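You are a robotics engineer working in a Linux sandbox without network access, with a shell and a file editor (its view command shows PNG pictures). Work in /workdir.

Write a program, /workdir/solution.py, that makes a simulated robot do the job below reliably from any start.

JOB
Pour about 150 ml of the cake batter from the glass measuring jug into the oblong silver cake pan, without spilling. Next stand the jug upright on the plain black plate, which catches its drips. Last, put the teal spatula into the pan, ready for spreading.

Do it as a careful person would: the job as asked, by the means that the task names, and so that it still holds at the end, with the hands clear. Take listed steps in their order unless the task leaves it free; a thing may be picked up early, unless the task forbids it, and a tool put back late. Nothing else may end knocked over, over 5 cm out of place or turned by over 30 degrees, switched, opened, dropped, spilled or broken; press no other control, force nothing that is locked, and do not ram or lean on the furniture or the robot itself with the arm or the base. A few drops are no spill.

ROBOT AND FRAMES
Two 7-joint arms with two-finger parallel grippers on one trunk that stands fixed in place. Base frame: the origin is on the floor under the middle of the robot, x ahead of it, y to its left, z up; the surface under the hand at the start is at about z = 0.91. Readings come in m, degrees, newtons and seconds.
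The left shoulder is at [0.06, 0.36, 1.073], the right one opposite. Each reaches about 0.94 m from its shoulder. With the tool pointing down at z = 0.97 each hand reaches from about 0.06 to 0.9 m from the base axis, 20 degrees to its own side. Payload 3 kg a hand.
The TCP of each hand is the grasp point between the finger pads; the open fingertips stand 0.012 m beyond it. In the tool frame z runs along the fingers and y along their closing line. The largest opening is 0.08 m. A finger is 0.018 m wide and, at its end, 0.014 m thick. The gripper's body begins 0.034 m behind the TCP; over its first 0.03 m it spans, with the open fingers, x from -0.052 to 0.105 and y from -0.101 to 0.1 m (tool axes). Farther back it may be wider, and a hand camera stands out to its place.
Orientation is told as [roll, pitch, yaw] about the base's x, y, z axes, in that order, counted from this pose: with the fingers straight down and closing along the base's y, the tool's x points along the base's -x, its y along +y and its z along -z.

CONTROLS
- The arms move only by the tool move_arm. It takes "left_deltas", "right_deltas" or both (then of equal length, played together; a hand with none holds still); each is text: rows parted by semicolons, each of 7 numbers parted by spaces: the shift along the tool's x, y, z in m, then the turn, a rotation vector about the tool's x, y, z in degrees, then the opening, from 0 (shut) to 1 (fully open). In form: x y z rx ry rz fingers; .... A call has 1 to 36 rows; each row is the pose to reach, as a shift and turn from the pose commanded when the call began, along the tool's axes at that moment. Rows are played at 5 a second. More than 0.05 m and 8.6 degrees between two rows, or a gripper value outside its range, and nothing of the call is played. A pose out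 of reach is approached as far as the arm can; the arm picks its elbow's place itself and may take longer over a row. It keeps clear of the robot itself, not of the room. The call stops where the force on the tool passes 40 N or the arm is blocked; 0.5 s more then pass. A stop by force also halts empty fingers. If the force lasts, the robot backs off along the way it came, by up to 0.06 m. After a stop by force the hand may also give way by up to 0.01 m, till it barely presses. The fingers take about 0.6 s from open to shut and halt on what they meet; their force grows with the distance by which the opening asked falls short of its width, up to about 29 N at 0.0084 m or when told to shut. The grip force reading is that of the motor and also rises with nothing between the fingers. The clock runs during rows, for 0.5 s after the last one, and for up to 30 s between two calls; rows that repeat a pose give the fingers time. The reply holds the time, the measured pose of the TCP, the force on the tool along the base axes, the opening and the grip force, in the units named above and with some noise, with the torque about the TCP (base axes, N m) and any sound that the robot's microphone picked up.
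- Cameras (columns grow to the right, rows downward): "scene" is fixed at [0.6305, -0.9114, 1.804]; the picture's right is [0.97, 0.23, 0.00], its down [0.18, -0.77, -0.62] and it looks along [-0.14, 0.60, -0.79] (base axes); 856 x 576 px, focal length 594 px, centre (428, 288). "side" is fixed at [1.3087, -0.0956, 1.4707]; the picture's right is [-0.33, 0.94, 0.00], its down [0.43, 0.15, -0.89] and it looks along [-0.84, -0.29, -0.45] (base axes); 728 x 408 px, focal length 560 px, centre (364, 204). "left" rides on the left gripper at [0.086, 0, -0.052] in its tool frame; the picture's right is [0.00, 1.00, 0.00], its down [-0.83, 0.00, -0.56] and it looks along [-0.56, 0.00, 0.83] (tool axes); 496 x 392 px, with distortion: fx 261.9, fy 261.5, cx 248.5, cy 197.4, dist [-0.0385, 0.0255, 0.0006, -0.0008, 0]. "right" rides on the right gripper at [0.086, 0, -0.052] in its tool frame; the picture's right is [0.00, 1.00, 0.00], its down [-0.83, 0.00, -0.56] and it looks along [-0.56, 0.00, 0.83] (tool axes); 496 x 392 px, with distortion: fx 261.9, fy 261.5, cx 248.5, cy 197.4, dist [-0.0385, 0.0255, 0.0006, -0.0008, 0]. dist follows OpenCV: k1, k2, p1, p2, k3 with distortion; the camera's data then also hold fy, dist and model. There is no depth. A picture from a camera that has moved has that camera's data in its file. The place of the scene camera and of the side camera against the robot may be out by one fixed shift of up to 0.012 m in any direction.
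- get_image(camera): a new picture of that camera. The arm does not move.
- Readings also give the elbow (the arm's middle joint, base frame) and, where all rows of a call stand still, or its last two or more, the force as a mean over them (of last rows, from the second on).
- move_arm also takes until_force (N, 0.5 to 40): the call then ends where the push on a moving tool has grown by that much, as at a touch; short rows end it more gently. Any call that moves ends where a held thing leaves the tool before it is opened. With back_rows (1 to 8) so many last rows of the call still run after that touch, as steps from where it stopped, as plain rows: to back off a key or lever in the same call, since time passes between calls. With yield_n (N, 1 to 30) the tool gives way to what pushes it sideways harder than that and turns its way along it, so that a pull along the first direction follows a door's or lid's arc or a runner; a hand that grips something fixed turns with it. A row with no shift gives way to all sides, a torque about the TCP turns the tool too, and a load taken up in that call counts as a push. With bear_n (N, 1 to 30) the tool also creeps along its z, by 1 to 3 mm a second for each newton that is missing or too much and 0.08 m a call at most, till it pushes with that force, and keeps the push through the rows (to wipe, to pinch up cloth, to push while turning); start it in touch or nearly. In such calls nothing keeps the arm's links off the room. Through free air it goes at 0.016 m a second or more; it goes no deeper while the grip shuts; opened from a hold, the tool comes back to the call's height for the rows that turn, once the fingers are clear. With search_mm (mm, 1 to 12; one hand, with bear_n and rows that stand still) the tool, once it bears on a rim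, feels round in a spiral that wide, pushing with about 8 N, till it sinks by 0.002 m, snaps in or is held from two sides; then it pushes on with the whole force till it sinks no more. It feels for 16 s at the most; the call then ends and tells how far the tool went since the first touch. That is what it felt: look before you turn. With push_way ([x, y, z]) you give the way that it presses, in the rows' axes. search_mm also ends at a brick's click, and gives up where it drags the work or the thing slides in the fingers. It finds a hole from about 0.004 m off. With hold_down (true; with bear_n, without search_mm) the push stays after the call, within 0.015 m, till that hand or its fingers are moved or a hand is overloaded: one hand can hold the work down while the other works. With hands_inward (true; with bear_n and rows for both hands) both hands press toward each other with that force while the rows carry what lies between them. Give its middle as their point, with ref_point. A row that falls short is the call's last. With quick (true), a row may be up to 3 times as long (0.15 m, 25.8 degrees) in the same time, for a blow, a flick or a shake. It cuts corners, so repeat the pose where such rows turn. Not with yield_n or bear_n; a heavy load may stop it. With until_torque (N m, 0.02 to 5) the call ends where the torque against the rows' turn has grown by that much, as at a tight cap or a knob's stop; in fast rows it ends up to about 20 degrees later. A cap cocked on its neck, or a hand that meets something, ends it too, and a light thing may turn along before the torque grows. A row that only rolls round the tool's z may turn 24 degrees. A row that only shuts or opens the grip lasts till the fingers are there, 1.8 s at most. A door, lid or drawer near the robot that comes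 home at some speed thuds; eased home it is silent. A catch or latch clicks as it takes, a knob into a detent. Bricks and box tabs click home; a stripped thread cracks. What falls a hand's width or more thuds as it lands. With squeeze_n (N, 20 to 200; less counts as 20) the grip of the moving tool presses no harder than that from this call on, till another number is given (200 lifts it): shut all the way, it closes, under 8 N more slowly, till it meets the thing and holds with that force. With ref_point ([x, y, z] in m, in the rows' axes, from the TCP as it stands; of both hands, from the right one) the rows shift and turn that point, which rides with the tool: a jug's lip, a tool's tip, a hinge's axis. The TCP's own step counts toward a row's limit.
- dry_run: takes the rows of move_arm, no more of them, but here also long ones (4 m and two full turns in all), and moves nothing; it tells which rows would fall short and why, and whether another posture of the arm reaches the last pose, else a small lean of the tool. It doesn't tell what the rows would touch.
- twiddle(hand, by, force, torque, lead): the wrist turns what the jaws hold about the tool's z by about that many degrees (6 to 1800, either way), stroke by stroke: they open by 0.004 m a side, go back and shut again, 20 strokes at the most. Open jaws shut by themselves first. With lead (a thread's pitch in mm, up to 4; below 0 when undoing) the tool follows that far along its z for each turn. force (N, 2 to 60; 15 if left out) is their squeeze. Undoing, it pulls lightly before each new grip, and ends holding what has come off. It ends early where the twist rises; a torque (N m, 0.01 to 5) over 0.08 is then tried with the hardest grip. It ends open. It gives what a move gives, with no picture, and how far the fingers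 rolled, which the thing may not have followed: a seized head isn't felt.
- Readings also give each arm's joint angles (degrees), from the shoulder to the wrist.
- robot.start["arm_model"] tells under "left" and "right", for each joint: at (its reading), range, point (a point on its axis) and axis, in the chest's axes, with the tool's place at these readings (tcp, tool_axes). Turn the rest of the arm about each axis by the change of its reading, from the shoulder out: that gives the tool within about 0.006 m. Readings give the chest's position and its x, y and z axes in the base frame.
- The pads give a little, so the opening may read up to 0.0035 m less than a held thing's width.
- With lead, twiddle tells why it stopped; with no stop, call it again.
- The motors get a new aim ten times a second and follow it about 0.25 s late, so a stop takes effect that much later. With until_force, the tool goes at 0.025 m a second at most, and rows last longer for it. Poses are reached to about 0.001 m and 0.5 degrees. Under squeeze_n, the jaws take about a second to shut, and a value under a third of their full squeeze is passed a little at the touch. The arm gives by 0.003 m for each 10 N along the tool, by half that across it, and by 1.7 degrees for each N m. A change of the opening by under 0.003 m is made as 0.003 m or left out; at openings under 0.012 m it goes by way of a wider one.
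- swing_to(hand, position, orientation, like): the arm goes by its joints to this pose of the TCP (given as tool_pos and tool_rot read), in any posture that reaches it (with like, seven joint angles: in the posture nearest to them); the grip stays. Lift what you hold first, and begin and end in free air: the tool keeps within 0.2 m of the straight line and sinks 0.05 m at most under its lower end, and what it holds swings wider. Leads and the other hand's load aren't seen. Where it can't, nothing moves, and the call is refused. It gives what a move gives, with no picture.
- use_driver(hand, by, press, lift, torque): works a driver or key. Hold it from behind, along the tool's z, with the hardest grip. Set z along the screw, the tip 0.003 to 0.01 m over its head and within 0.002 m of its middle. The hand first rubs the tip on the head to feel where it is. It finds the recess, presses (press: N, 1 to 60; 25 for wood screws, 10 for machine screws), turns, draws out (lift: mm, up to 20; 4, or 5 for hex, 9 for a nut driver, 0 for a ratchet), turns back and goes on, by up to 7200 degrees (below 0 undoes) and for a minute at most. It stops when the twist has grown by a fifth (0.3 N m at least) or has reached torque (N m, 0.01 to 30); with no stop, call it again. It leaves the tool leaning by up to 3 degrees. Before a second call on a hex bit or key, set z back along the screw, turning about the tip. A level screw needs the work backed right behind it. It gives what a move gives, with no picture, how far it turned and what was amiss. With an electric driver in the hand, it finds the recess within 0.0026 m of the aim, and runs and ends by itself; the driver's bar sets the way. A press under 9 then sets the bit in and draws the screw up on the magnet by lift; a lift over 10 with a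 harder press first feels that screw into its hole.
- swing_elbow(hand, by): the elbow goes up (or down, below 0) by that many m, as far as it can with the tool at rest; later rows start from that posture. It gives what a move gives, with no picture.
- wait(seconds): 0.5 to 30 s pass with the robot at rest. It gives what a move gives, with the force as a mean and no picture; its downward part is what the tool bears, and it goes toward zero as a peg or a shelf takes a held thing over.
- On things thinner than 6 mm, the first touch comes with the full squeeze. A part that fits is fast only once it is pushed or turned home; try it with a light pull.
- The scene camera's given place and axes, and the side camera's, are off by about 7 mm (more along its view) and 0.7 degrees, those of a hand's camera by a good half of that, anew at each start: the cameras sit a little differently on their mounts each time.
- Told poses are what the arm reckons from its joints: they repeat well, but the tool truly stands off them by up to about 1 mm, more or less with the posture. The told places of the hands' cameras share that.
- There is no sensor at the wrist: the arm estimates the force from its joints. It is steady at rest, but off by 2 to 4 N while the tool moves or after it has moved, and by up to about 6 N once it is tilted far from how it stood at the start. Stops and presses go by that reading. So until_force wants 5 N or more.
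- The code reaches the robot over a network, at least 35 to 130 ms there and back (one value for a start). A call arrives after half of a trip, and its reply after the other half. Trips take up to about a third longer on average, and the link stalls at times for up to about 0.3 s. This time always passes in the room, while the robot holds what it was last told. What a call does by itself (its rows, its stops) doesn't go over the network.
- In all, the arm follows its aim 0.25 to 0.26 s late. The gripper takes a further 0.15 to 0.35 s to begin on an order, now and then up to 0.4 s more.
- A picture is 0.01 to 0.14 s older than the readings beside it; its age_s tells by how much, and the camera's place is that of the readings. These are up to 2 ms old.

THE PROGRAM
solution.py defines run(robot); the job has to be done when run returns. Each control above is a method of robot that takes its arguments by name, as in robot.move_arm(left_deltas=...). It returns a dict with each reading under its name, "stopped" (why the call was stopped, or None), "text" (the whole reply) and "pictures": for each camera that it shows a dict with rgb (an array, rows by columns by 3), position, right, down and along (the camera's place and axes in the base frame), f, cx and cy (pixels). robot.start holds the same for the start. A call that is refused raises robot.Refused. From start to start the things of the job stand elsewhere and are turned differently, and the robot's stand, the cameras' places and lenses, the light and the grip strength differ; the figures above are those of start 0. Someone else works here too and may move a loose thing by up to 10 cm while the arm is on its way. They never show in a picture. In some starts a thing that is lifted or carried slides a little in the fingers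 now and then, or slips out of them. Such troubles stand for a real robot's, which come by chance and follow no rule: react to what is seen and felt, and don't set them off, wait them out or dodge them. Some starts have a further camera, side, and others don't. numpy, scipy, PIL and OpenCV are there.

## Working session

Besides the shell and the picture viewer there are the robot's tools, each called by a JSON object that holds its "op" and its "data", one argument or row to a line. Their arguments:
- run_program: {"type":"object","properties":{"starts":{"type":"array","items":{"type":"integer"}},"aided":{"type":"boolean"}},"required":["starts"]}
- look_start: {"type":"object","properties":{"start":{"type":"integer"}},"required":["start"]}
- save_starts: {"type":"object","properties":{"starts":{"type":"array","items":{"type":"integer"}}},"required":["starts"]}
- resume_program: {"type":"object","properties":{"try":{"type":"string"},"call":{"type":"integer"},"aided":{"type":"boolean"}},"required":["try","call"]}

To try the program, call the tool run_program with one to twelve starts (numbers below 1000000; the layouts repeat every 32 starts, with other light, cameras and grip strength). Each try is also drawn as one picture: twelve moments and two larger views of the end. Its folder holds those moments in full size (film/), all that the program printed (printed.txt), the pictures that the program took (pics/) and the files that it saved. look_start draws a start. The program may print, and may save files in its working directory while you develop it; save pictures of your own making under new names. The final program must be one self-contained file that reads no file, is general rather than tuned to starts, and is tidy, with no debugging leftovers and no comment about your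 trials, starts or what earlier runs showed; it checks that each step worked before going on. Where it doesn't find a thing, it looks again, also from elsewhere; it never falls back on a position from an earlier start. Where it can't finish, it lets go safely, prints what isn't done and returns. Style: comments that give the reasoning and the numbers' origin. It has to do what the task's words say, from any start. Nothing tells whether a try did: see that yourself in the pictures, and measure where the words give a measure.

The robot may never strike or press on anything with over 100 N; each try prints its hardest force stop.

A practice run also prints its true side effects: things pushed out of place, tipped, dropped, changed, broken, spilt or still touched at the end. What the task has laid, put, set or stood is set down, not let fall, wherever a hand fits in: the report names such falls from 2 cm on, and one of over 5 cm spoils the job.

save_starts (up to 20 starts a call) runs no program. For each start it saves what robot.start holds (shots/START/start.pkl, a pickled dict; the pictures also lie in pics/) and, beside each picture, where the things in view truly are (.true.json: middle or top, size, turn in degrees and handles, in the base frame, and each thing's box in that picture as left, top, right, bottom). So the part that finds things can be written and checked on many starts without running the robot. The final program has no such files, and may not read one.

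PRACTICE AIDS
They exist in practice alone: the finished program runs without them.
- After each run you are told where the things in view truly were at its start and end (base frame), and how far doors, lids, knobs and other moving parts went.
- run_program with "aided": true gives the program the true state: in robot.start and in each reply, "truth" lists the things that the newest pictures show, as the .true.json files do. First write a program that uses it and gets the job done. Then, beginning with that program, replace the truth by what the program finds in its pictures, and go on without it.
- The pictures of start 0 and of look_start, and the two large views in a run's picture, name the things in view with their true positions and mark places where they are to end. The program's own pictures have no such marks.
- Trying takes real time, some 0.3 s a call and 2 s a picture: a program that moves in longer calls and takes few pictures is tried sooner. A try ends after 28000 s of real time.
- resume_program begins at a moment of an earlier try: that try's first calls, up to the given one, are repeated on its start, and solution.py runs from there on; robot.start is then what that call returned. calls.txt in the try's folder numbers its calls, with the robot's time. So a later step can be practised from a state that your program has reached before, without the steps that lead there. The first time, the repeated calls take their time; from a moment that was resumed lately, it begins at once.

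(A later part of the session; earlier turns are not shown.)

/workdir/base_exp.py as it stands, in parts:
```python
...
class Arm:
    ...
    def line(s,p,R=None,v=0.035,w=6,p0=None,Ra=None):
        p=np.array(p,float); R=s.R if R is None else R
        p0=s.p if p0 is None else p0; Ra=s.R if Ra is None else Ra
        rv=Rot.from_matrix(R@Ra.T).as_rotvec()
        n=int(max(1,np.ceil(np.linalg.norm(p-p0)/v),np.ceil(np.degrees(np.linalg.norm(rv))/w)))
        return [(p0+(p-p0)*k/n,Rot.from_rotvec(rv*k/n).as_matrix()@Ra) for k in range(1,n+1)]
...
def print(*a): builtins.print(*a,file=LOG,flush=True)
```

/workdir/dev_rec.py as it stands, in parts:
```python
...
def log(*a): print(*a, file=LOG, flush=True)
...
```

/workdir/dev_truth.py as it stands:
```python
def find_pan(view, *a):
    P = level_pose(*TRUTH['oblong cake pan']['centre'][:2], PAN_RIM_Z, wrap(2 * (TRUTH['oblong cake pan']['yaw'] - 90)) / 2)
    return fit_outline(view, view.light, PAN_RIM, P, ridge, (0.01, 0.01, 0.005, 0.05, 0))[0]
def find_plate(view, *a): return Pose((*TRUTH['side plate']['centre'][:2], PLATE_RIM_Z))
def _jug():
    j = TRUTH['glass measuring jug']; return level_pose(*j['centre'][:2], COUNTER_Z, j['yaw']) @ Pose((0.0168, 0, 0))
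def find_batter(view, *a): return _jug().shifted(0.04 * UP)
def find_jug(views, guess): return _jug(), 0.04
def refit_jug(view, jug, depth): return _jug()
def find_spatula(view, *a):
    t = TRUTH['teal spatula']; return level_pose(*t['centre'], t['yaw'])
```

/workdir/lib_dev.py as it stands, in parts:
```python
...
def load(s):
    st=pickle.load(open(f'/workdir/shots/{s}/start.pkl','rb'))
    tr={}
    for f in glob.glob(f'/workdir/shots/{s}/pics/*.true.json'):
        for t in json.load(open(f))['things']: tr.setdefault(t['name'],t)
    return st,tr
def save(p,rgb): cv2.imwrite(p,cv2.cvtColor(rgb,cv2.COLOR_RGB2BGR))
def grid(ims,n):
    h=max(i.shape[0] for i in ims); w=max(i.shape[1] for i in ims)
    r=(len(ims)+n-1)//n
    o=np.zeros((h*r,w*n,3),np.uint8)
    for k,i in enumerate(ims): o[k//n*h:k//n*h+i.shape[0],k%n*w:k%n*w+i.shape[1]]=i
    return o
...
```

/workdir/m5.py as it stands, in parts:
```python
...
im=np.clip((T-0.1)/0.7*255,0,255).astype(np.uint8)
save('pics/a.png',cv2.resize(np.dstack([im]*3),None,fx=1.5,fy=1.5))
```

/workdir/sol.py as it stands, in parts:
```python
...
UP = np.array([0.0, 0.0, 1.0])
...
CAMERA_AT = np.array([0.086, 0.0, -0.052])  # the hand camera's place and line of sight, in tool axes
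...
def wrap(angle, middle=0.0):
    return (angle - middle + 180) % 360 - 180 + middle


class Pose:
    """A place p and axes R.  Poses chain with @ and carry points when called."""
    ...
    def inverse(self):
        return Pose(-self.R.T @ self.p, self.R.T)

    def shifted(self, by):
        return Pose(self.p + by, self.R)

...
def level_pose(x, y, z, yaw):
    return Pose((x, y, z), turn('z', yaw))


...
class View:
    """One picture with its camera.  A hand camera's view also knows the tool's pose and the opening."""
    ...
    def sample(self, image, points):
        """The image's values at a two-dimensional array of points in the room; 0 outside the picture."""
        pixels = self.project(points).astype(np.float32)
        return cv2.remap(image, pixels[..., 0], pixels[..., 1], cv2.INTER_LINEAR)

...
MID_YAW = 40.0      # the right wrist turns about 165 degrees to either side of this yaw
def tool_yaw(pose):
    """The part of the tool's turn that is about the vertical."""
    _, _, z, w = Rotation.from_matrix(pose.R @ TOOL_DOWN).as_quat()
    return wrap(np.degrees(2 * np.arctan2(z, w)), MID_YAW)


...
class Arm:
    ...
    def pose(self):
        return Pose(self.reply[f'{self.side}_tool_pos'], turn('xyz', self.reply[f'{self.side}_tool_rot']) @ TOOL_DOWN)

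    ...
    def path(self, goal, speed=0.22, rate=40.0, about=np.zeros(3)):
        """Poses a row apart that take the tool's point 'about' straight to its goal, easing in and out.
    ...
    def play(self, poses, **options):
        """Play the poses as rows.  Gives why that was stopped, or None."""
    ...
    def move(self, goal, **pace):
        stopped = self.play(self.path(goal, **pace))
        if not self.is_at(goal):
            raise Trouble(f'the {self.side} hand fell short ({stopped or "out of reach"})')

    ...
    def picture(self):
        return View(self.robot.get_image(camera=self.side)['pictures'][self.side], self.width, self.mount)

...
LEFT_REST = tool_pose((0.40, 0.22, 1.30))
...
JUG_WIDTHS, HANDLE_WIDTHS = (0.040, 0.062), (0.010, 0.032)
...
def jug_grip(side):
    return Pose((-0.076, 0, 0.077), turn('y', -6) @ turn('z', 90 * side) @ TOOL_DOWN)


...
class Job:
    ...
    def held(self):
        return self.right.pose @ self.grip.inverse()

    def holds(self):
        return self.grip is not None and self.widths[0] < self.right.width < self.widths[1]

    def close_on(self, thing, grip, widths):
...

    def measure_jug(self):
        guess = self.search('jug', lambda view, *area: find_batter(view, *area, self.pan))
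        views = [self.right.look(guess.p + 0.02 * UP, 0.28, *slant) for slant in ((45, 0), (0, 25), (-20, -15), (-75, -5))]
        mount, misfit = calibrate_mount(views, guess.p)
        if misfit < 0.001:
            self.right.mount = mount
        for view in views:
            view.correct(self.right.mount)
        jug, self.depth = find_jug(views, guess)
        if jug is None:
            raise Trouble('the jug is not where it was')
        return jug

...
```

```bash
cd /workdir; for s in 8 9 11; do echo == $s; grep STOP runs/015_start$s/log.txt | cut -c1-400; tail -12 runs/015_start$s/calls.txt | cut -c1-200; done; for s in 0 4 7 6 13; do echo == $s; grep STOP runs/015_start$s/log.txt | cut -c1-150; grep '^pour' runs/015_start$s/log.txt | awk '{printf "%s ", $15}'; echo; done
```

```text
== 8
  STOP right 36.0 stopped in row 9 (right hand): the held thing left the tool; the commanded pose is now the measured one {} [ 0.6603 -0.5774  1.0994] 0.0 [0.2, -0.1, 0.6] []
19 15.3 s get_image
20 15.4 s dry_run
21 18.1 s move_arm
22 18.2 s get_image
23 26.1 s move_arm
24 27.0 s move_arm
25 27.1 s get_image
26 27.8 s move_arm
27 29.8 s move_arm
28 32.0 s move_arm
29 33.5 s move_arm
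30 36.0 s move_arm
== 9
  STOP right 47.5 stopped in row 9 (right hand): the held thing left the tool; the commanded pose is now the measured one {} [ 0.6444 -0.0692  1.1342] 0.0363 [-0.7, -2.1, -0.7] []
22 18.1 s get_image
23 25.1 s move_arm
24 26.0 s move_arm
25 26.1 s get_image
26 26.9 s move_arm
27 28.8 s move_arm
28 31.2 s move_arm
29 33.7 s move_arm
30 36.1 s move_arm
31 38.9 s move_arm
32 45.2 s move_arm
33 47.5 s move_arm
== 11
  STOP right 45.4 stopped in row 28 (right hand): the held thing left the tool; the commanded pose is now the measured one {} [ 0.5147 -0.0834  1.0976] 0.0235 [0.4, -0.3, 0.4] []
21 18.0 s move_arm
22 18.1 s get_image
23 25.5 s move_arm
24 26.4 s move_arm
25 26.4 s get_image
26 27.2 s move_arm
27 29.2 s move_arm
28 32.1 s move_arm
29 33.8 s move_arm
30 36.4 s move_arm
31 39.5 s move_arm
32 45.4 s move_arm
== 0
  STOP right 95.2 stopped in row 11 (right hand): the force on the tool changed by as much as was asked; the commanded pose now lies on the row's line
  STOP right 138.6 stopped in row 12 (right hand): the force on the tool changed by as much as was asked; the commanded pose now lies on the row's lin
0.0501 0.0501 0.0501 0.0501 0.0501 0.0501 0.0501 0.0501 0.0501 0.0501 0.0501 0.0501 0.0501 0.0501 0.0501 0.0501 0.0501 0.0501 0.0501 0.0501 0.0501 0.0501 0.0501 0.0501 0.0501 0.0501 0.0501 0.0501 0.0501 
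== 4
  STOP right 92.1 stopped in row 13 (right hand): the force on the tool changed by as much as was asked; the commanded pose now lies on the row's line
  STOP right 132.8 stopped in row 12 (right hand): the force on the tool changed by as much as was asked; the commanded pose now lies on the row's lin
0.0508 0.0508 0.0508 0.0508 0.0508 0.0508 0.0508 0.0507 0.0507 0.0507 0.0507 0.0507 0.0507 0.0507 0.0507 0.0507 0.0507 0.0507 0.0507 0.0507 0.0507 0.0507 0.0507 0.0507 0.0507 0.0507 0.0507 0.0507 0.0507 
== 7
  STOP right 98.8 stopped in row 12 (right hand): the force on the tool changed by as much as was asked; the commanded pose now lies on the row's line
  STOP right 141.5 stopped in row 13 (right hand): the force on the tool changed by as much as was asked; the commanded pose now lies on the row's lin
0.0508 0.0508 0.0508 0.0508 0.0508 0.0508 0.0501 0.0499 0.0499 0.0499 0.0499 0.0499 0.0499 0.0499 0.0499 0.0499 0.0499 0.0499 0.0499 0.0499 0.0499 0.0499 0.0499 0.0499 0.0499 0.0499 0.0499 0.0499 0.0499 0.0499 0.0499 
== 6
  STOP right 110.7 stopped in row 15 (right hand): the force on the tool changed by as much as was asked; the commanded pose now lies on the row's lin
  STOP right 155.0 stopped in row 13 (right hand): the force on the tool changed by as much as was asked; the commanded pose now lies on the row's lin
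0.0522 0.0522 0.0522 0.0522 0.0522 0.0522 0.0522 0.0522 0.0522 0.0522 0.0522 0.0522 0.0522 0.0522 0.0522 0.0522 0.0522 0.0522 0.0522 0.0522 0.0522 0.0522 0.0522 0.0522 0.0522 
== 13
  STOP right 100.8 stopped in row 15 (right hand): the force on the tool changed by as much as was asked; the commanded pose now lies on the row's lin
  STOP right 144.4 stopped in row 13 (right hand): the force on the tool changed by as much as was asked; the commanded pose now lies on the row's lin
0.0522 0.0522 0.0522 0.0522 0.0522 0.0522 0.0522 0.0522 0.0522 0.0522 0.0522 0.0522 0.0522 0.0522 0.0522 0.0522 0.0522 0.0522 0.0522 0.0522 0.0522 0.0522 0.0522 0.0522 0.0522 0.0522 
```

View /workdir/runs/015_start8/film.png

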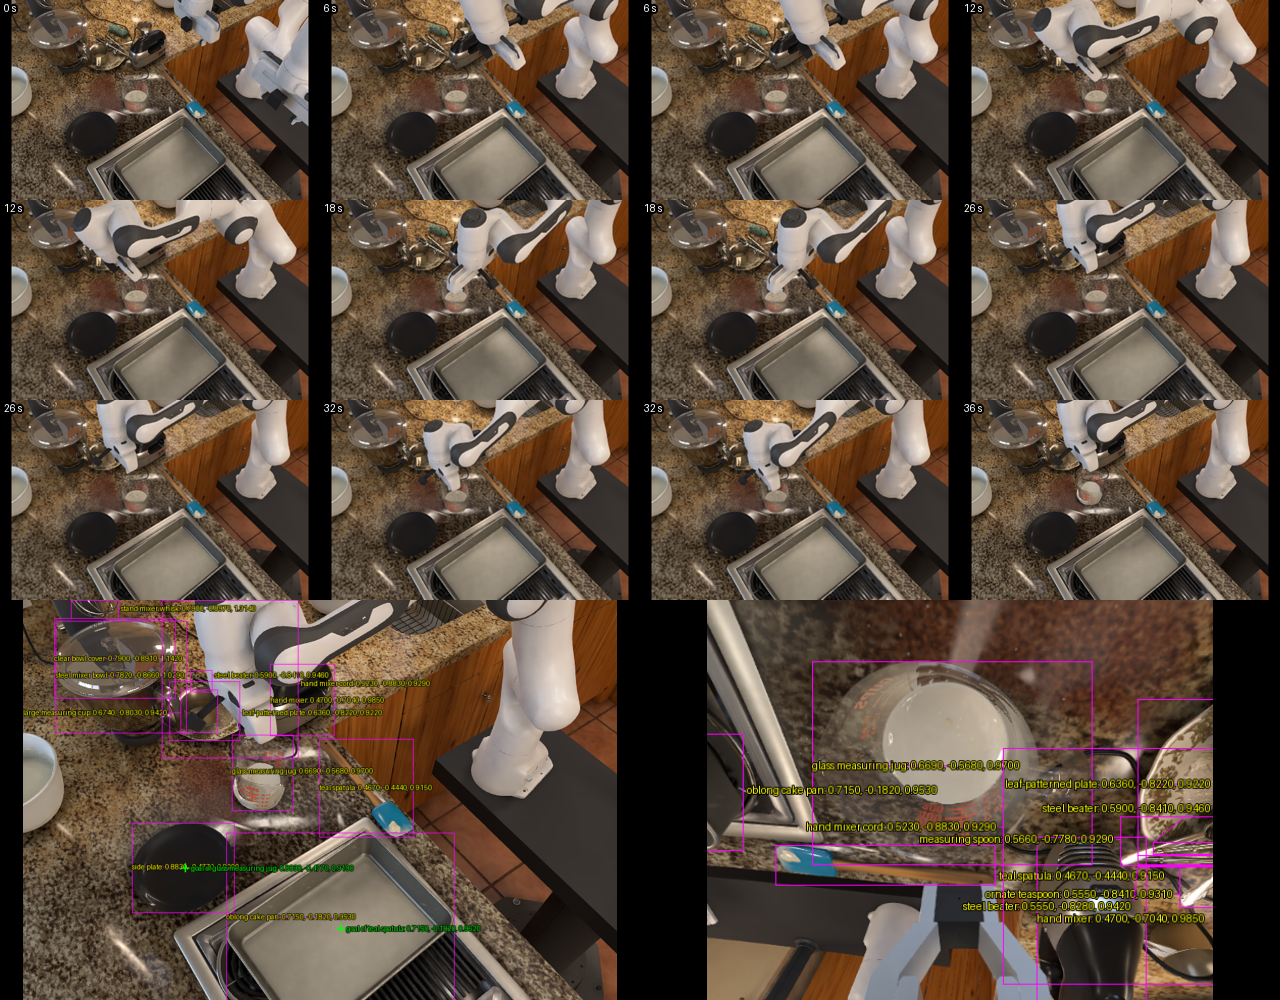

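```bash
cd /workdir; cat > dev_grip.py <<'E'
def _run(robot):
    job = Job(robot); a = job.right
    job.left.move(LEFT_REST); job.pan = find_pan(a.picture())
    jug = _jug()
    def cost(side):
        tool = jug @ jug_grip(side)
        return np.linalg.norm((tool(CAMERA_AT) - job.pan.p)[:2]) + 0.14 * (side < 0) + (abs(tool_yaw(tool) - MID_YAW) > 160)
    grip = jug_grip(min((1, -1), key=cost)); a.opening = 0.07
    a.move((jug @ grip @ Pose((0, 0, -0.065))).shifted(0.04 * UP)); a.move(jug @ grip @ Pose((0, 0, -0.045)))
    job.close_on(jug, grip, JUG_WIDTHS)
    def show(tag):
        r = a.reply; a.picture(); t = TRUTH['glass measuring jug']
        log(tag, r['time'], 'z %.3f' % job.held.p[2], 'w', a.width, 'g', r['right_grip_force'], 'F', r['right_wrist_force'], 'T', r['right_ft_torque'], 'in hand', (1000 * (job.held.inverse()(t['centre']) - (-0.0168, 0, 0.055))).round(1), 'tilt', t['tilt'], 'dyaw', round(wrap(t['yaw'] - job.held.yaw)), r['stopped'])
    show('shut')
    for z in (0.005, 0.01, 0.02, 0.04, 0.06, 0.08, 0.11):
        a.play(a.path(jug.shifted(z * UP) @ grip, speed=0.04)); show('lift')
        if not job.holds(): return
    for k in range(8):
        a.play([a.pose] * 10); show('hold')
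        if not job.holds(): return
    for k in range(8):
        a.play(a.path(jug.shifted((0.05 * (k % 2 == 0), 0, 0.11)) @ grip, speed=0.08)); show('side')
        if not job.holds(): return
E
cat sol.py dev_rec.py dev_truth.py dev_grip.py > solution.py
```

```text
(no output)
```

{"op": "run_program", "data": {
  "starts": [8,9,11],
  "aided": true
}}

```text
start 8: the program ran to its end; ended at 58 s after 53 calls; force stops 0; side effects: measuring jug is still touched; picture: runs/016_start8/film.png
truly, at the start (base frame, m): glass measuring jug middle [0.66, -0.518, 0.965], turned 90.0 degrees; oblong cake pan middle [0.715, -0.182, 0.953], turned 93.0 degrees; side plate middle [0.883, -0.477, 0.92], turned -156.0 degrees; teal spatula middle [0.467, -0.444, 0.915], turned 89.0 degrees; beater eject button middle [0.474, -0.695, 1.064], slid to -0.0 (shut 0.0, open 0.004); hand mixer speed slider middle [0.505, -0.692, 1.065], slid to 0.0 (shut 0.0, open 0.012); hand mixer middle [0.47, -0.704, 0.985], turned 95.0 degrees
truly, at the end (base frame, m): glass measuring jug middle [0.66, -0.518, 1.072], turned 90.0 degrees; oblong cake pan middle [0.715, -0.182, 0.953], turned 93.0 degrees; side plate middle [0.883, -0.477, 0.92], turned -156.0 degrees; teal spatula middle [0.467, -0.444, 0.915], turned 89.0 degrees; hand mixer middle [0.47, -0.704, 0.985], turned 95.0 degrees; measuring spoon middle [0.566, -0.778, 0.929], turned -65.0 degrees; large measuring cup middle [0.674, -0.803, 0.942], turned 61.0 degrees; leaf-patterned plate middle [0.636, -0.822, 0.922], turned 100.0 degrees; ornate teaspoon middle [0.555, -0.841, 0.931], turned -25.0 degrees; steel mixer bowl middle [0.782, -0.866, 1.029], turned 109.0 degrees; clear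 bowl cover middle [0.79, -0.891, 1.142], turned 90.0 degrees; steel beater middle [0.555, -0.828, 0.942], turned 11.0 degrees; steel beater middle [0.59, -0.841, 0.946], turned 94.0 degrees; hand mixer cord middle [0.523, -0.883, 0.929]; top peninsula drawer middle [0.667, -0.335, 0.777], slid to 0.0 (shut 0.0, open 0.475); stand mixer whisk middle [0.79, -0.897, 1.314], turned to 0.0 degrees (shut 0.0, open 360.0)
truly, parts that move: beater eject button slides from 0 (shut) to 4 (open) mm: -0 at the start, -0 to -0 on the way, -0 at the end; hand mixer speed slider slides from 0 (shut) to 12 (open) mm: 0 at the start, 0 to 0 on the way, 0 at the end; far left burner knob turns from 0 (shut) to 200 (open) degrees: 0 at the start, 0 to 0 on the way, 0 at the end; top peninsula drawer slides from 0 (shut) to 475 (open) mm: 0 at the start, 0 to 0 on the way, 0 at the end; stand mixer whisk turns from 0 (shut) to 360 (open) degrees: 0 at the start, 0 to 0 on the way, 0 at the end

start 9: the program ran to its end; ended at 56 s after 53 calls; force stops 0; side effects: measuring jug is still touched; picture: runs/016_start9/film.png
truly, at the start (base frame, m): glass measuring jug middle [0.596, -0.458, 0.965], turned 53.0 degrees; oblong cake pan middle [0.665, -0.182, 0.953], turned 93.0 degrees; side plate middle [0.877, -0.537, 0.92], turned 69.0 degrees; teal spatula middle [0.417, -0.444, 0.915], turned 89.0 degrees; hand mixer speed slider middle [0.455, -0.692, 1.065], slid to 0.0 (shut 0.0, open 0.012); hand mixer middle [0.42, -0.704, 0.985], turned 95.0 degrees; measuring spoon middle [0.516, -0.778, 0.929], turned -65.0 degrees
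truly, at the end (base frame, m): glass measuring jug middle [0.596, -0.457, 1.072], turned 54.0 degrees; oblong cake pan middle [0.665, -0.182, 0.953], turned 93.0 degrees; side plate middle [0.877, -0.537, 0.92], turned 69.0 degrees; teal spatula middle [0.417, -0.444, 0.915], turned 89.0 degrees; hand mixer speed slider middle [0.455, -0.692, 1.065], slid to 0.0 (shut 0.0, open 0.012); hand mixer middle [0.42, -0.704, 0.985], turned 95.0 degrees; measuring spoon middle [0.516, -0.778, 0.929], turned -65.0 degrees; large measuring cup middle [0.624, -0.803, 0.942], turned 61.0 degrees; leaf-patterned plate middle [0.586, -0.822, 0.922], turned 100.0 degrees; top peninsula drawer middle [0.617, -0.335, 0.777], slid to 0.0 (shut 0.0, open 0.475); ornate teaspoon middle [0.505, -0.841, 0.931], turned -25.0 degrees; steel beater middle [0.505, -0.828, 0.942], turned 11.0 degrees; far left burner knob middle [0.535, 0.319, 0.926], turned to 0.0 degrees (shut 0.0, open 200.0); steel beater middle [0.54, -0.841, 0.946], turned 94.0 degrees; steel mixer bowl middle [0.732, -0.866, 1.029], turned 109.0 degrees; hand mixer cord middle [0.473, -0.883, 0.929]
truly, parts that move: hand mixer speed slider slides from 0 (shut) to 12 (open) mm: 0 at the start, 0 to 0 on the way, 0 at the end; far left burner knob turns from 0 (shut) to 200 (open) degrees: 0 at the start, 0 to 0 on the way, 0 at the end; top peninsula drawer slides from 0 (shut) to 475 (open) mm: 0 at the start, 0 to 0 on the way, 0 at the end; second peninsula drawer slides from 0 (shut) to 475 (open) mm: 0 at the start, 0 to 0 on the way, 0 at the end

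start 11: the program ran to its end; ended at 20 s after 19 calls; force stops 0; side effects: none; picture: runs/016_start11/film.png
truly, at the start (base frame, m): glass measuring jug middle [0.509, -0.445, 0.965], turned 68.0 degrees; oblong cake pan middle [0.615, -0.132, 0.953], turned 93.0 degrees; side plate middle [0.771, -0.442, 0.92], turned 57.0 degrees; teal spatula middle [0.361, -0.384, 0.915], turned 84.0 degrees; beater eject button middle [0.374, -0.645, 1.064], slid to -0.0 (shut 0.0, open 0.004); hand mixer speed slider middle [0.405, -0.642, 1.065], slid to 0.0 (shut 0.0, open 0.012); hand mixer middle [0.37, -0.654, 0.985], turned 95.0 degrees
truly, at the end (base frame, m): glass measuring jug middle [0.49, -0.488, 0.965], turned 70.0 degrees; oblong cake pan middle [0.615, -0.132, 0.953], turned 93.0 degrees; side plate middle [0.771, -0.442, 0.92], turned 57.0 degrees; teal spatula middle [0.361, -0.384, 0.915], turned 84.0 degrees; hand mixer middle [0.37, -0.654, 0.985], turned 95.0 degrees; measuring spoon middle [0.466, -0.728, 0.929], turned -65.0 degrees; large measuring cup middle [0.574, -0.753, 0.942], turned 61.0 degrees; leaf-patterned plate middle [0.536, -0.772, 0.922], turned 100.0 degrees; ornate teaspoon middle [0.455, -0.791, 0.931], turned -25.0 degrees; steel beater middle [0.455, -0.778, 0.942], turned 11.0 degrees; steel beater middle [0.49, -0.791, 0.946], turned 94.0 degrees; hand mixer cord middle [0.423, -0.833, 0.929]; top peninsula drawer middle [0.567, -0.285, 0.777], slid to 0.0 (shut 0.0, open 0.475); steel mixer bowl middle [0.682, -0.816, 1.029], turned 109.0 degrees; clear bowl cover middle [0.69, -0.841, 1.142], turned 90.0 degrees; small measuring cup middle [0.288, -0.796, 0.931], turned 68.0 degrees
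truly, parts that move: beater eject button slides from 0 (shut) to 4 (open) mm: -0 at the start, -0 to -0 on the way, -0 at the end; hand mixer speed slider slides from 0 (shut) to 12 (open) mm: 0 at the start, 0 to 0 on the way, 0 at the end; far left burner knob turns from 0 (shut) to 200 (open) degrees: 0 at the start, 0 to 0 on the way, 0 at the end; far right burner knob turns from 0 (shut) to 200 (open) degrees: 0 at the start, 0 to 0 on the way, 0 at the end; top peninsula drawer slides from 0 (shut) to 475 (open) mm: 0 at the start, 0 to 0 on the way, 0 at the end
```

```bash
cd /workdir; for d in runs/016_*; do echo == $d; cut -c1-200 $d/log.txt; done
```

```text
== runs/016_start11
shut 12.4 z 0.910 w 0.0522 g 32.5 F [0.1, 0.4, 0.0] T [0.14, 0.03, 0.09] in hand [ 0.7  0.1 -0.3] tilt 0 dyaw 0 None
lift 13.3 z 0.911 w 0.0522 g 32.3 F [-1.0, 0.6, -7.4] T [-0.27, 0.0, -0.05] in hand [-0.2 -0.4  0.3] tilt 1 dyaw 0 None
lift 14.1 z 0.922 w 0.0522 g 33.2 F [-0.1, 1.1, -6.9] T [-0.35, 0.1, -0.02] in hand [0.1 0.2 0.3] tilt 0 dyaw 0 None
lift 15.4 z 0.931 w 0.0522 g 33.4 F [-1.2, 1.3, -8.0] T [-0.48, 0.02, -0.01] in hand [ 0.9 -0.4 -0.1] tilt 1 dyaw 0 None
lift 16.9 z 0.950 w 0.0522 g 32.5 F [-0.6, 0.8, -6.9] T [-0.4, 0.1, 0.05] in hand [ 0.4 -0.3  0.3] tilt 1 dyaw 0 None
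lift 18.3 z 0.970 w 0.0522 g 33.2 F [0.5, 0.1, -7.4] T [-0.37, 0.17, -0.06] in hand [ 0.7  0.1 -0.1] tilt 1 dyaw 0 None
  STOP right 20.1 stopped in row 4 (right hand): the held thing left the tool; the commanded pose is now the measured one {} [ 0.4866 -0.4999  1.0675] 0.0 [0.9, 0.4, 0.1] []
lift 20.1 z 0.991 w 0.0 g 2.3 F [0.9, 0.4, 0.1] T [0.11, 0.03, 0.14] in hand [-47.1   1.4 -80.5] tilt 0 dyaw 2 stopped in row 4 (right hand): the held thing left the tool; the commanded pose is now th
== runs/016_start8
shut 13.2 z 0.911 w 0.0521 g 39.9 F [0.0, -0.1, 1.4] T [0.03, -0.01, 0.0] in hand [ 0.5  0.2 -0.5] tilt 0 dyaw 0 None
lift 14.2 z 0.911 w 0.0521 g 39.8 F [-1.3, 0.6, -5.9] T [-0.48, -0.06, 0.02] in hand [ 0.7 -0.4 -0.2] tilt 1 dyaw -1 None
lift 15.4 z 0.920 w 0.0521 g 39.9 F [-0.6, -1.1, -7.0] T [-0.4, -0.05, -0.02] in hand [ 0.6  0.  -0.1] tilt 1 dyaw 0 None
lift 16.9 z 0.934 w 0.0521 g 39.9 F [0.1, 0.5, -6.7] T [-0.64, 0.02, 0.09] in hand [ 0.6 -0.3 -0.3] tilt 1 dyaw 0 None
lift 18.3 z 0.951 w 0.0521 g 40.0 F [0.2, 0.3, -8.1] T [-0.57, -0.01, -0.14] in hand [ 0.3 -0.4 -0.6] tilt 0 dyaw 0 None
lift 19.8 z 0.970 w 0.0521 g 39.6 F [-0.9, 0.4, -7.6] T [-0.55, -0.15, -0.03] in hand [ 0.5  0.5 -0.7] tilt 0 dyaw 0 None
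lift 21.2 z 0.989 w 0.0521 g 39.8 F [-0.7, -0.2, -7.0] T [-0.51, -0.13, 0.13] in hand [ 0.4  0.2 -0.4] tilt 0 dyaw 0 None
lift 22.9 z 1.020 w 0.0521 g 40.1 F [-0.9, 0.4, -7.9] T [-0.64, -0.21, -0.06] in hand [ 1. -0.  0.] tilt 0 dyaw 0 None
hold 25.5 z 1.020 w 0.0521 g 40.0 F [-0.9, 0.4, -7.8] T [-0.64, -0.21, -0.06] in hand [1.  0.  0.2] tilt 1 dyaw 0 None
hold 28.2 z 1.020 w 0.0521 g 39.7 F [-0.9, 0.5, -7.7] T [-0.65, -0.22, -0.05] in hand [1.  0.  0.2] tilt 1 dyaw 0 None
hold 30.8 z 1.020 w 0.0521 g 40.0 F [-1.0, 0.3, -7.9] T [-0.63, -0.23, -0.06] in hand [ 1.  -0.1  0.2] tilt 1 dyaw 0 None
hold 33.5 z 1.020 w 0.0521 g 40.2 F [-0.8, 0.4, -7.9] T [-0.65, -0.21, -0.06] in hand [ 1.  -0.1  0.2] tilt 1 dyaw 0 None
hold 36.1 z 1.020 w 0.0521 g 40.1 F [-0.8, 0.3, -7.6] T [-0.64, -0.2, -0.06] in hand [1.  0.  0.2] tilt 1 dyaw 0 None
hold 38.8 z 1.020 w 0.0521 g 39.8 F [-0.9, 0.3, -7.9] T [-0.63, -0.23, -0.06] in hand [1.  0.  0.2] tilt 1 dyaw 0 None
hold 41.9 z 1.020 w 0.0521 g 40.1 F [-0.9, 0.3, -7.9] T [-0.64, -0.21, -0.06] in hand [ 1.  -0.1  0.2] tilt 1 dyaw 0 None
hold 44.5 z 1.020 w 0.0521 g 39.8 F [-0.8, 0.4, -7.9] T [-0.64, -0.2, -0.06] in hand [1.  0.  0.2] tilt 1 dyaw 0 None
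side 46.5 z 1.020 w 0.0521 g 39.9 F [-1.4, 0.7, -6.9] T [-0.61, -0.21, 0.03] in hand [ 1.   0.1 -0.2] tilt 1 dyaw 0 None
side 48.2 z 1.020 w 0.0521 g 40.0 F [-0.2, 0.0, -6.1] T [-0.45, -0.07, 0.02] in hand [ 1.2 -0.1 -0.4] tilt 1 dyaw 0 None
side 49.8 z 1.020 w 0.0517 g 38.0 F [-1.3, -1.0, -7.6] T [-0.3, -0.19, 0.02] in hand [ 0.8 -0.5 -3.8] tilt 1 dyaw 0 None
side 51.5 z 1.020 w 0.0517 g 37.4 F [-0.4, 0.5, -7.1] T [-0.46, -0.06, -0.13] in hand [ 1.2 -0.3 -4. ] tilt 1 dyaw 0 None
side 53.1 z 1.020 w 0.0517 g 38.6 F [-0.5, -0.1, -7.1] T [-0.38, -0.1, -0.04] in hand [ 1.2 -0.1 -3.7] tilt 1 dyaw 0 None
side 54.8 z 1.020 w 0.0517 g 38.1 F [-0.8, -1.2, -7.3] T [-0.45, 0.02, -0.01] in hand [ 0.6 -0.2 -3.8] tilt 1 dyaw 0 None
side 56.6 z 1.020 w 0.0517 g 37.7 F [-0.4, 0.3, -6.9] T [-0.49, -0.16, -0.09] in hand [ 0.2  0.4 -2.8] tilt 1 dyaw 0 None
side 58.2 z 1.021 w 0.0517 g 37.3 F [0.2, -0.3, -7.1] T [-0.46, -0.08, -0.06] in hand [ 0.5  0.8 -4.1] tilt 1 dyaw 0 None
== runs/016_start9
shut 12.0 z 0.909 w 0.0523 g 41.1 F [0.0, 0.7, 0.3] T [0.02, 0.04, -0.05] in hand [ 0.4 -0.8  0.6] tilt 0 dyaw 0 None
lift 12.8 z 0.910 w 0.0523 g 40.8 F [-0.9, 1.4, -8.3] T [-0.64, 0.27, -0.14] in hand [ 0.2 -0.2  1.5] tilt 1 dyaw 0 None
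lift 14.4 z 0.925 w 0.0523 g 41.2 F [0.1, -0.1, -8.7] T [-0.37, 0.24, 0.03] in hand [0.4 0.2 0.4] tilt 1 dyaw 0 None
lift 15.2 z 0.929 w 0.0523 g 40.9 F [-1.2, 0.4, -8.5] T [-0.51, 0.24, -0.13] in hand [ 0.6 -0.5  0.8] tilt 0 dyaw 0 None
lift 16.7 z 0.950 w 0.0523 g 40.8 F [-0.9, -0.4, -9.5] T [-0.3, 0.17, -0.11] in hand [0.  0.1 0.6] tilt 1 dyaw 0 None
lift 18.2 z 0.971 w 0.0523 g 41.0 F [-1.9, 0.5, -8.8] T [-0.45, 0.12, -0.11] in hand [0.7 0.5 0.5] tilt 1 dyaw 0 None
lift 19.7 z 0.990 w 0.0523 g 41.0 F [-0.7, 0.6, -8.1] T [-0.47, 0.14, -0.11] in hand [ 0.6 -0.7  0.8] tilt 1 dyaw 0 None
lift 21.3 z 1.020 w 0.0523 g 41.0 F [-0.8, 0.4, -9.2] T [-0.48, 0.22, -0.08] in hand [ 1.4 -0.2  0.4] tilt 1 dyaw 0 None
hold 24.0 z 1.019 w 0.0523 g 41.1 F [-1.0, 0.4, -9.2] T [-0.48, 0.2, -0.08] in hand [ 1.3 -0.2  0.6] tilt 1 dyaw 0 None
hold 26.6 z 1.019 w 0.0523 g 40.9 F [-0.9, 0.4, -9.2] T [-0.48, 0.21, -0.08] in hand [ 1.3 -0.2  0.6] tilt 1 dyaw 0 None
hold 29.3 z 1.019 w 0.0523 g 40.9 F [-0.9, 0.4, -9.2] T [-0.48, 0.21, -0.09] in hand [ 1.3 -0.2  0.6] tilt 1 dyaw 0 None
hold 31.9 z 1.019 w 0.0523 g 40.8 F [-0.9, 0.4, -9.3] T [-0.48, 0.21, -0.08] in hand [ 1.3 -0.2  0.6] tilt 1 dyaw 0 None
hold 34.6 z 1.019 w 0.0523 g 41.1 F [-0.9, 0.4, -9.2] T [-0.47, 0.2, -0.08] in hand [ 1.3 -0.2  0.6] tilt 1 dyaw 0 None
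hold 37.2 z 1.019 w 0.0523 g 41.3 F [-0.9, 0.4, -9.2] T [-0.47, 0.22, -0.08] in hand [ 1.3 -0.2  0.6] tilt 1 dyaw 0 None
hold 39.9 z 1.019 w 0.0523 g 41.2 F [-0.8, 0.4, -9.2] T [-0.48, 0.22, -0.08] in hand [ 1.3 -0.2  0.6] tilt 1 dyaw 0 None
hold 42.6 z 1.019 w 0.0523 g 41.1 F [-0.8, 0.3, -9.2] T [-0.47, 0.22, -0.09] in hand [ 1.3 -0.2  0.6] tilt 1 dyaw 0 None
side 44.2 z 1.020 w 0.0523 g 41.0 F [-1.7, 0.2, -7.8] T [-0.46, 0.14, -0.09] in hand [0.7 0.5 1. ] tilt 1 dyaw 0 None
side 46.1 z 1.020 w 0.0516 g 38.7 F [0.6, 1.3, -8.1] T [-0.53, 0.4, -0.04] in hand [ 0.9  0.4 -3.8] tilt 2 dyaw 0 None
side 47.7 z 1.020 w 0.0516 g 38.8 F [-2.0, 0.4, -7.2] T [-0.42, 0.1, -0.04] in hand [ 0.8  0.  -3.9] tilt 1 dyaw 0 None
side 49.4 z 1.020 w 0.0516 g 38.1 F [1.3, 0.8, -7.7] T [-0.42, 0.39, -0.03] in hand [ 0.5  0.4 -4.4] tilt 1 dyaw 0 None
side 51.0 z 1.020 w 0.0516 g 37.9 F [-0.2, 0.2, -7.4] T [-0.47, 0.17, -0.05] in hand [ 0.4  0.  -3.6] tilt 1 dyaw 0 None
side 52.8 z 1.020 w 0.0516 g 38.2 F [0.0, -0.2, -6.9] T [-0.43, 0.4, 0.03] in hand [ 1.2  0.4 -4.1] tilt 1 dyaw 0 None
side 54.5 z 1.020 w 0.0516 g 38.4 F [-1.7, -2.3, -8.2] T [-0.12, 0.08, 0.02] in hand [ 1.1  0.3 -3.5] tilt 1 dyaw 1 None
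side 56.3 z 1.021 w 0.0516 g 37.9 F [0.0, -1.5, -9.0] T [-0.35, 0.27, -0.03] in hand [ 0.6  0.2 -4.4] tilt 1 dyaw 1 None
```

```bash
cd /workdir; cat > g3.py <<'E'
import pickle,sys
from sol import *
from lib_dev import save,grid
ims=[]
for run in ('015_start0','015_start7','015_start6','015_start4','014_start2','015_start8','015_start9','015_start11','015_start13'):
  R=pickle.load(open(f'runs/{run}/rec.pkl','rb'))
  for r in R:
    if 'measure_jug' in r['tag'] and 'search' not in r['tag']:
        w=View(r['pic'],r['width'],R[-1]['mount'] if R[-1]['side']=='right' else np.zeros(6)); j=r['truth']['glass measuring jug']
        J=level_pose(*j['centre'][:2],0.91,j['yaw'])@Pose((0.0168,0,0))
        c=J.inverse()(w.pose.p)
        if abs(c[1])>0.15:
            u,z=np.meshgrid(np.arange(-0.125,0.085,0.0004),np.arange(0.125,-0.01,-0.0004))
            im=np.clip(w.sample(w.rgb,J(np.stack([u,0*u,z],-1)))*1.5,0,255).astype(np.uint8)
            for k in range(0,130,20): cv2.line(im,(0,int((125-k)/.4)),(12,int((125-k)/.4)),(255,255,0)); cv2.putText(im,str(k),(14,int((125-k)/.4)+4),0,.4,(255,255,0))
            for k in range(-120,80,20): cv2.line(im,(int((125+k)/.4),0),(int((125+k)/.4),10),(255,255,0)); cv2.putText(im,str(k),(int((125+k)/.4)-10,22),0,.35,(255,255,0))
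            ims.append(im)
print(len(ims)); save('pics/a.png',grid(ims[:9],3))
E
python g3.py; grep -n "^def\|^class\|^#" m5.py m4.py | head -20
```

```text
9
m5.py:4:def red(rgb):
m5.py:7:def unwrap(c,x,yaw,r0=0.0476,sl=0.12):
m5.py:14:def tex(k,dy=0,**kw):
m4.py:4:def edges(cam,c,z,r,w=0.004):
m4.py:14:def disc(cams,x):
```

View /workdir/pics/a.png

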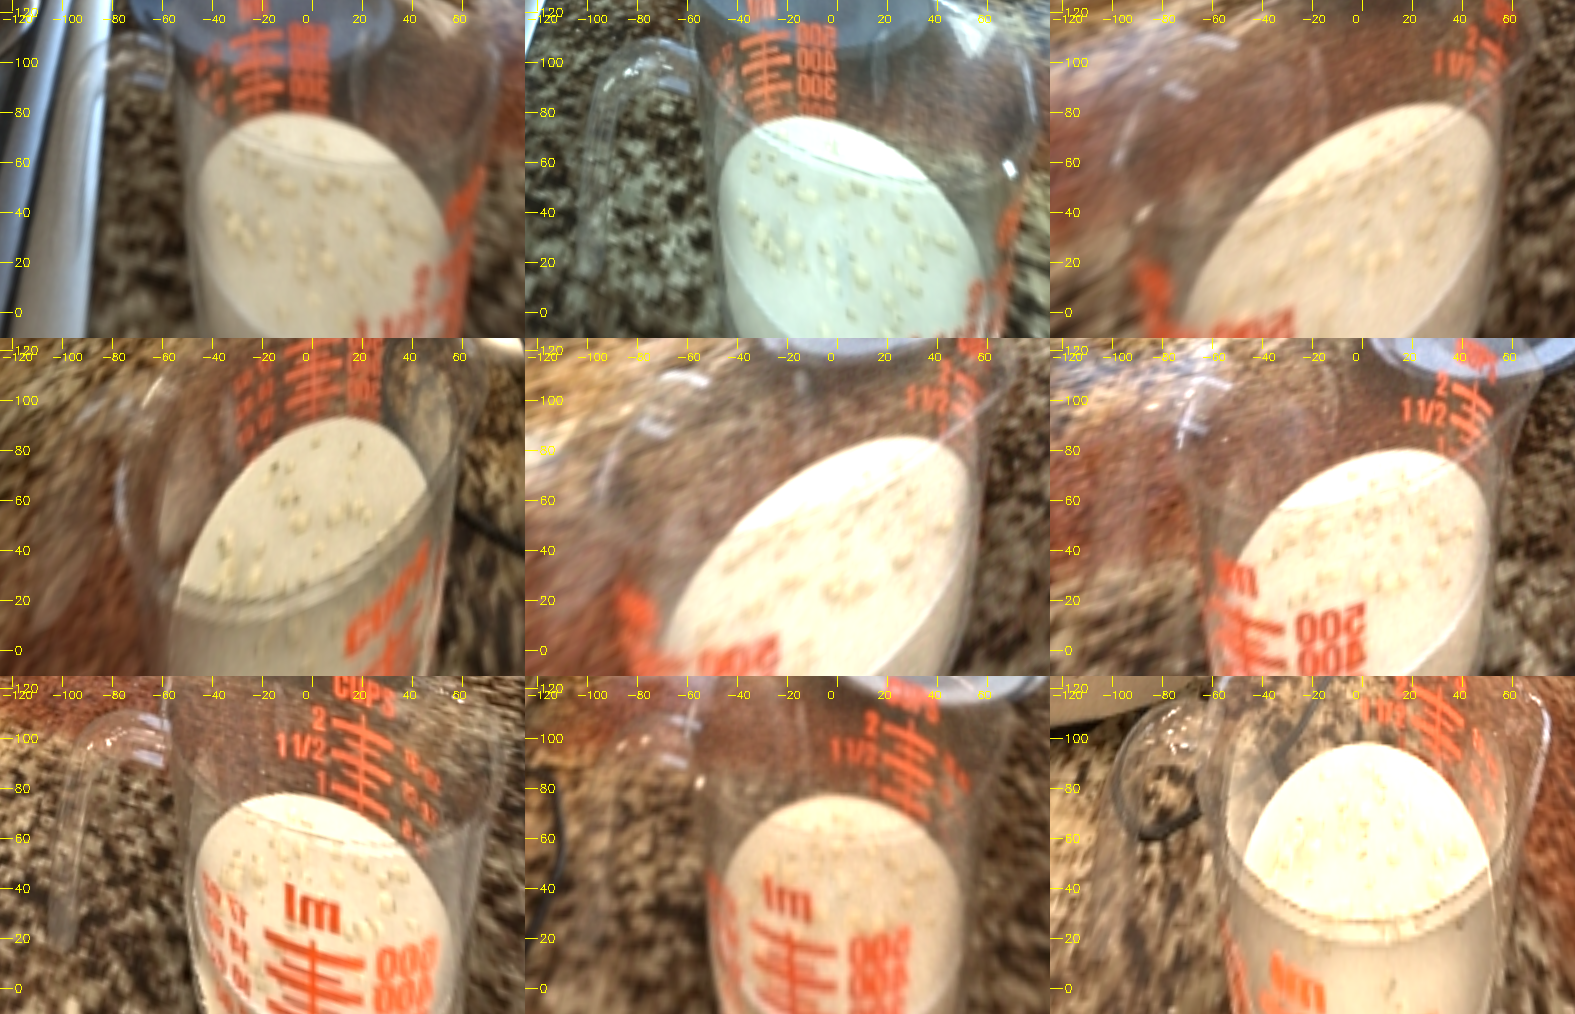

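```bash
cd /workdir; for r in 002_start3 003_start14 004_start0 005_start0; do echo "=== $r"; sed -n '/^def run/,$p' runs/$r/solution.py | cut -c1-170 | head -48; done
```

```text
=== 002_start3
def run(robot):
    print(robot.start['truth'])
    a=Arm(robot,'right')
    j=thing(robot.start,'glass measuring jug')
    c=np.array(j['centre']); 
    out=[]
    for yaw,pitch,d in [(0,0,0.25),(0,0,0.18),(0,20,0.2),(0,34,0.2),(0,-20,0.2),(-45,0,0.2),(-90,0,.2),(-90,-20,.2),(-135,0,.2),(-60,0,.25),(0,0,.25),(45,0,.2),(90,0,.2),
        R=rz(yaw)@ry(pitch)@R0
        al=R@np.array([-0.56,0,0.83])
        cam=c+[0,0,0.02]-al*d
        p=cam-R@CAM_T
        if p[2]<1.06: p[2]=1.06
        r=a.go(p,R); a.show(str((yaw,pitch,d)))
        if not out: print(r['text'], list(r['pictures']))
        r=robot.get_image(camera='right')
        if not out: print(r['text'], list(r['pictures']))
        out.append(r)
    pickle.dump(out,open('views.pkl','wb'))
=== 003_start14
def run(robot):
    a=Arm(robot,'right')
    out=[]
    def jug(cam='scene'):
        r=robot.get_image(camera=cam); out.append(r)
        j=thing(r,'glass measuring jug'); print('   ',j)
        return j
    for slant,u,z in [(0,-0.078,0.092),(30,-0.080,0.093),(60,-0.085,0.088)]:
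        j=jug()
        Rj=rz(j['yaw']); ax=np.r_[j['centre'][:2],0.91]+Rj@[0.0168,0,0]
        R=Rj@ry(-slant)@R0
        p=ax+Rj@[u,0,z]
        a.go(p-R[:,2]*0.05+[0,0,0.05],R,grip=0.6)
        a.go(p-R[:,2]*0.05,R)
        a.go(p,R,v=0.015); a.show('at')
        a.go(p,R,grip=0,hold=6); a.show('shut')
        jug('right')
        a.go(p+[0,0,0.015],R,v=0.003,hold=3); a.show('lift')
        j=jug()
        if j['tilt']<4:
            a.go(p+[0,0,0.04],R,v=0.005,hold=3); a.show('lift')
            a.last=robot.wait(seconds=5); a.show('wait')
            jug('right')
        a.go(p,R,v=0.004,hold=3); a.show('down')
        a.go(p,R,grip=0.6,hold=6); a.show('open')
        a.go(p-R[:,2]*0.05,R,v=0.015)
        a.go(a.p+[0,0,0.05])
    jug()
    pickle.dump(out,open('views.pkl','wb'))
=== 004_start0
def run(robot):
    a=Arm(robot,'right')
    out=[]
    def jug(cam='side'):
        r=robot.get_image(camera=cam); out.append(r)
        j=thing(r,'glass measuring jug'); print('   ',j and (j['centre'],j['yaw'],j['tilt'],j['foot_top_z']))
        return j
    for slant,u,z in [(10,-0.076,0.085),(0,-0.076,0.082),(20,-0.076,0.087)]:
        j=jug()
        Rj=rz(j['yaw']); ax=np.r_[j['centre'][:2],0.91]+Rj@[0.0168,0,0]
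        R=Rj@ry(-slant)@rz(90)@R0
        p=ax+Rj@[u,0,z]
        a.go(p-R[:,2]*0.05+[0,0,0.05],R,grip=1)
        a.go(p-R[:,2]*0.05,R)
        a.go(p,R,v=0.01); a.show('at')
        a.go(p,R,grip=0,hold=6); a.show('shut')
        jug('right')
        a.go(p+[0,0,0.015],R,v=0.003,hold=3); a.show('lift')
        j=jug()
        if j['tilt']<4:
            a.go(p+[0,0,0.04],R,v=0.005,hold=3); a.show('lift')
            a.last=robot.wait(seconds=10); a.show('wait')
        jug('right')
        a.go(p,R,v=0.004,hold=3); a.show('down')
        a.go(p,R,grip=1,hold=6); a.show('open')
        a.go(p-R[:,2]*0.05,R,v=0.015)
        a.go(a.p+[0,0,0.05])
    jug()
    pickle.dump(out,open('views.pkl','wb'))
=== 005_start0
def run(robot):
    a=Arm(robot,'right'); l=Arm(robot,'left')
    out=[]
    def pic(tag,cam='right'):
        r=robot.get_image(camera=cam); out.append((tag,r,a.last)); return r
    j=thing(robot.start,'glass measuring jug'); pan=np.array(thing(robot.start,'oblong cake pan')['centre'])
    Rj=rz(j['yaw']); ax=np.r_[j['centre'][:2],0.91]+Rj@[0.0168,0,0]
    l.go([0.45,0.25,1.3])
    for yaw,pitch,d in [(-60,0,0.24),(0,-20,0.22),(0,25,0.24),(60,-10,.24),(120,0,.24),(60,0,.24)]:
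        R=rz(yaw)@ry(pitch)@R0
        p=ax+[0,0,0.06]-R@np.array([-0.56,0,0.83])*d-R@CAM_T
        a.go(p,R); pic('look')
    G=ry(-12)@rz(90)@R0; g=np.array([-0.076,0,0.086])
    R=Rj@G; p=ax+Rj@g
    a.go(p-R[:,2]*0.05+[0,0,0.05],R,grip=1)
    a.go(p-R[:,2]*0.05,R)
    a.go(p,R,v=0.01); a.show('at'); pic('at')
    a.go(p,R,grip=0,hold=6); a.show('shut'); pic('shut')
    a.go(p+[0,0,0.02],R,v=0.004); a.go(p+[0,0,0.11],R,v=0.012); a.show('lift'); pic('lift')
    LIP=np.array([0.071,0,0.108])
    def pose(th):
        J=rz(-87)@ry(th); t=np.radians(th)
        lip=np.r_[pan[:2]+[0,-0.02],0.995+max(0.0,0.108*np.cos(t)-0.025*np.sin(t))]
        return lip+J@(g-LIP),J@G
    def tilt(t0,t1,w=2.5):
        n=int(np.ceil(abs(t1-t0)/w)); a.play([pose(t) for t in np.linspace(t0,t1,n+1)[1:]]+[pose(t1)])
    a.go(*pose(0),v=0.015); a.show('over'); pic('up0'); pic('up0','side')
    for th in (45,55,60,65,70,74,78,82):
        tilt(0,th-10); tilt(th-10,th,1.0); a.show('t%d'%th); pic('t%d_0'%th); pic('t%d_0'%th,'side')
        a.last=robot.wait(seconds=8); a.show('t%d'%th); pic('t%d_8'%th); pic('t%d_8'%th,'side')
        tilt(th,0); a.last=robot.wait(seconds=1); a.show('up'); pic('up%d'%th); pic('up%d'%th,'side')
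    a.go(p+[0,0,0.11],R,v=0.015); a.go(p+[0,0,0.01],R,v=0.01)
    a.go(p-[0,0,0.01],R,v=0.002,until_force=5); a.show('down'); pic('down')
    a.go(a.p,a.R,grip=1,hold=6); a.go(a.p-R[:,2]*0.08,v=0.015)
    for yaw,pitch,d in [(-60,0,0.24),(0,-20,0.22),(0,25,0.24),(60,-10,.24),(120,0,.24),(60,0,.24)]:
        R=rz(yaw)@ry(pitch)@R0
        p=ax+[0,0,0.06]-R@np.array([-0.56,0,0.83])*d-R@CAM_T
        a.go(p,R); pic('look2')
    for yaw,pitch,d in [(0,0,0.3),(0,25,0.3),(60,0,.3)]:
        R=rz(yaw)@ry(pitch)@R0
        p=pan-R@np.array([-0.56,0,0.83])*d-R@CAM_T
        a.go(p,R); pic('pan')
    pickle.dump(out,open('views.pkl','wb'))
```

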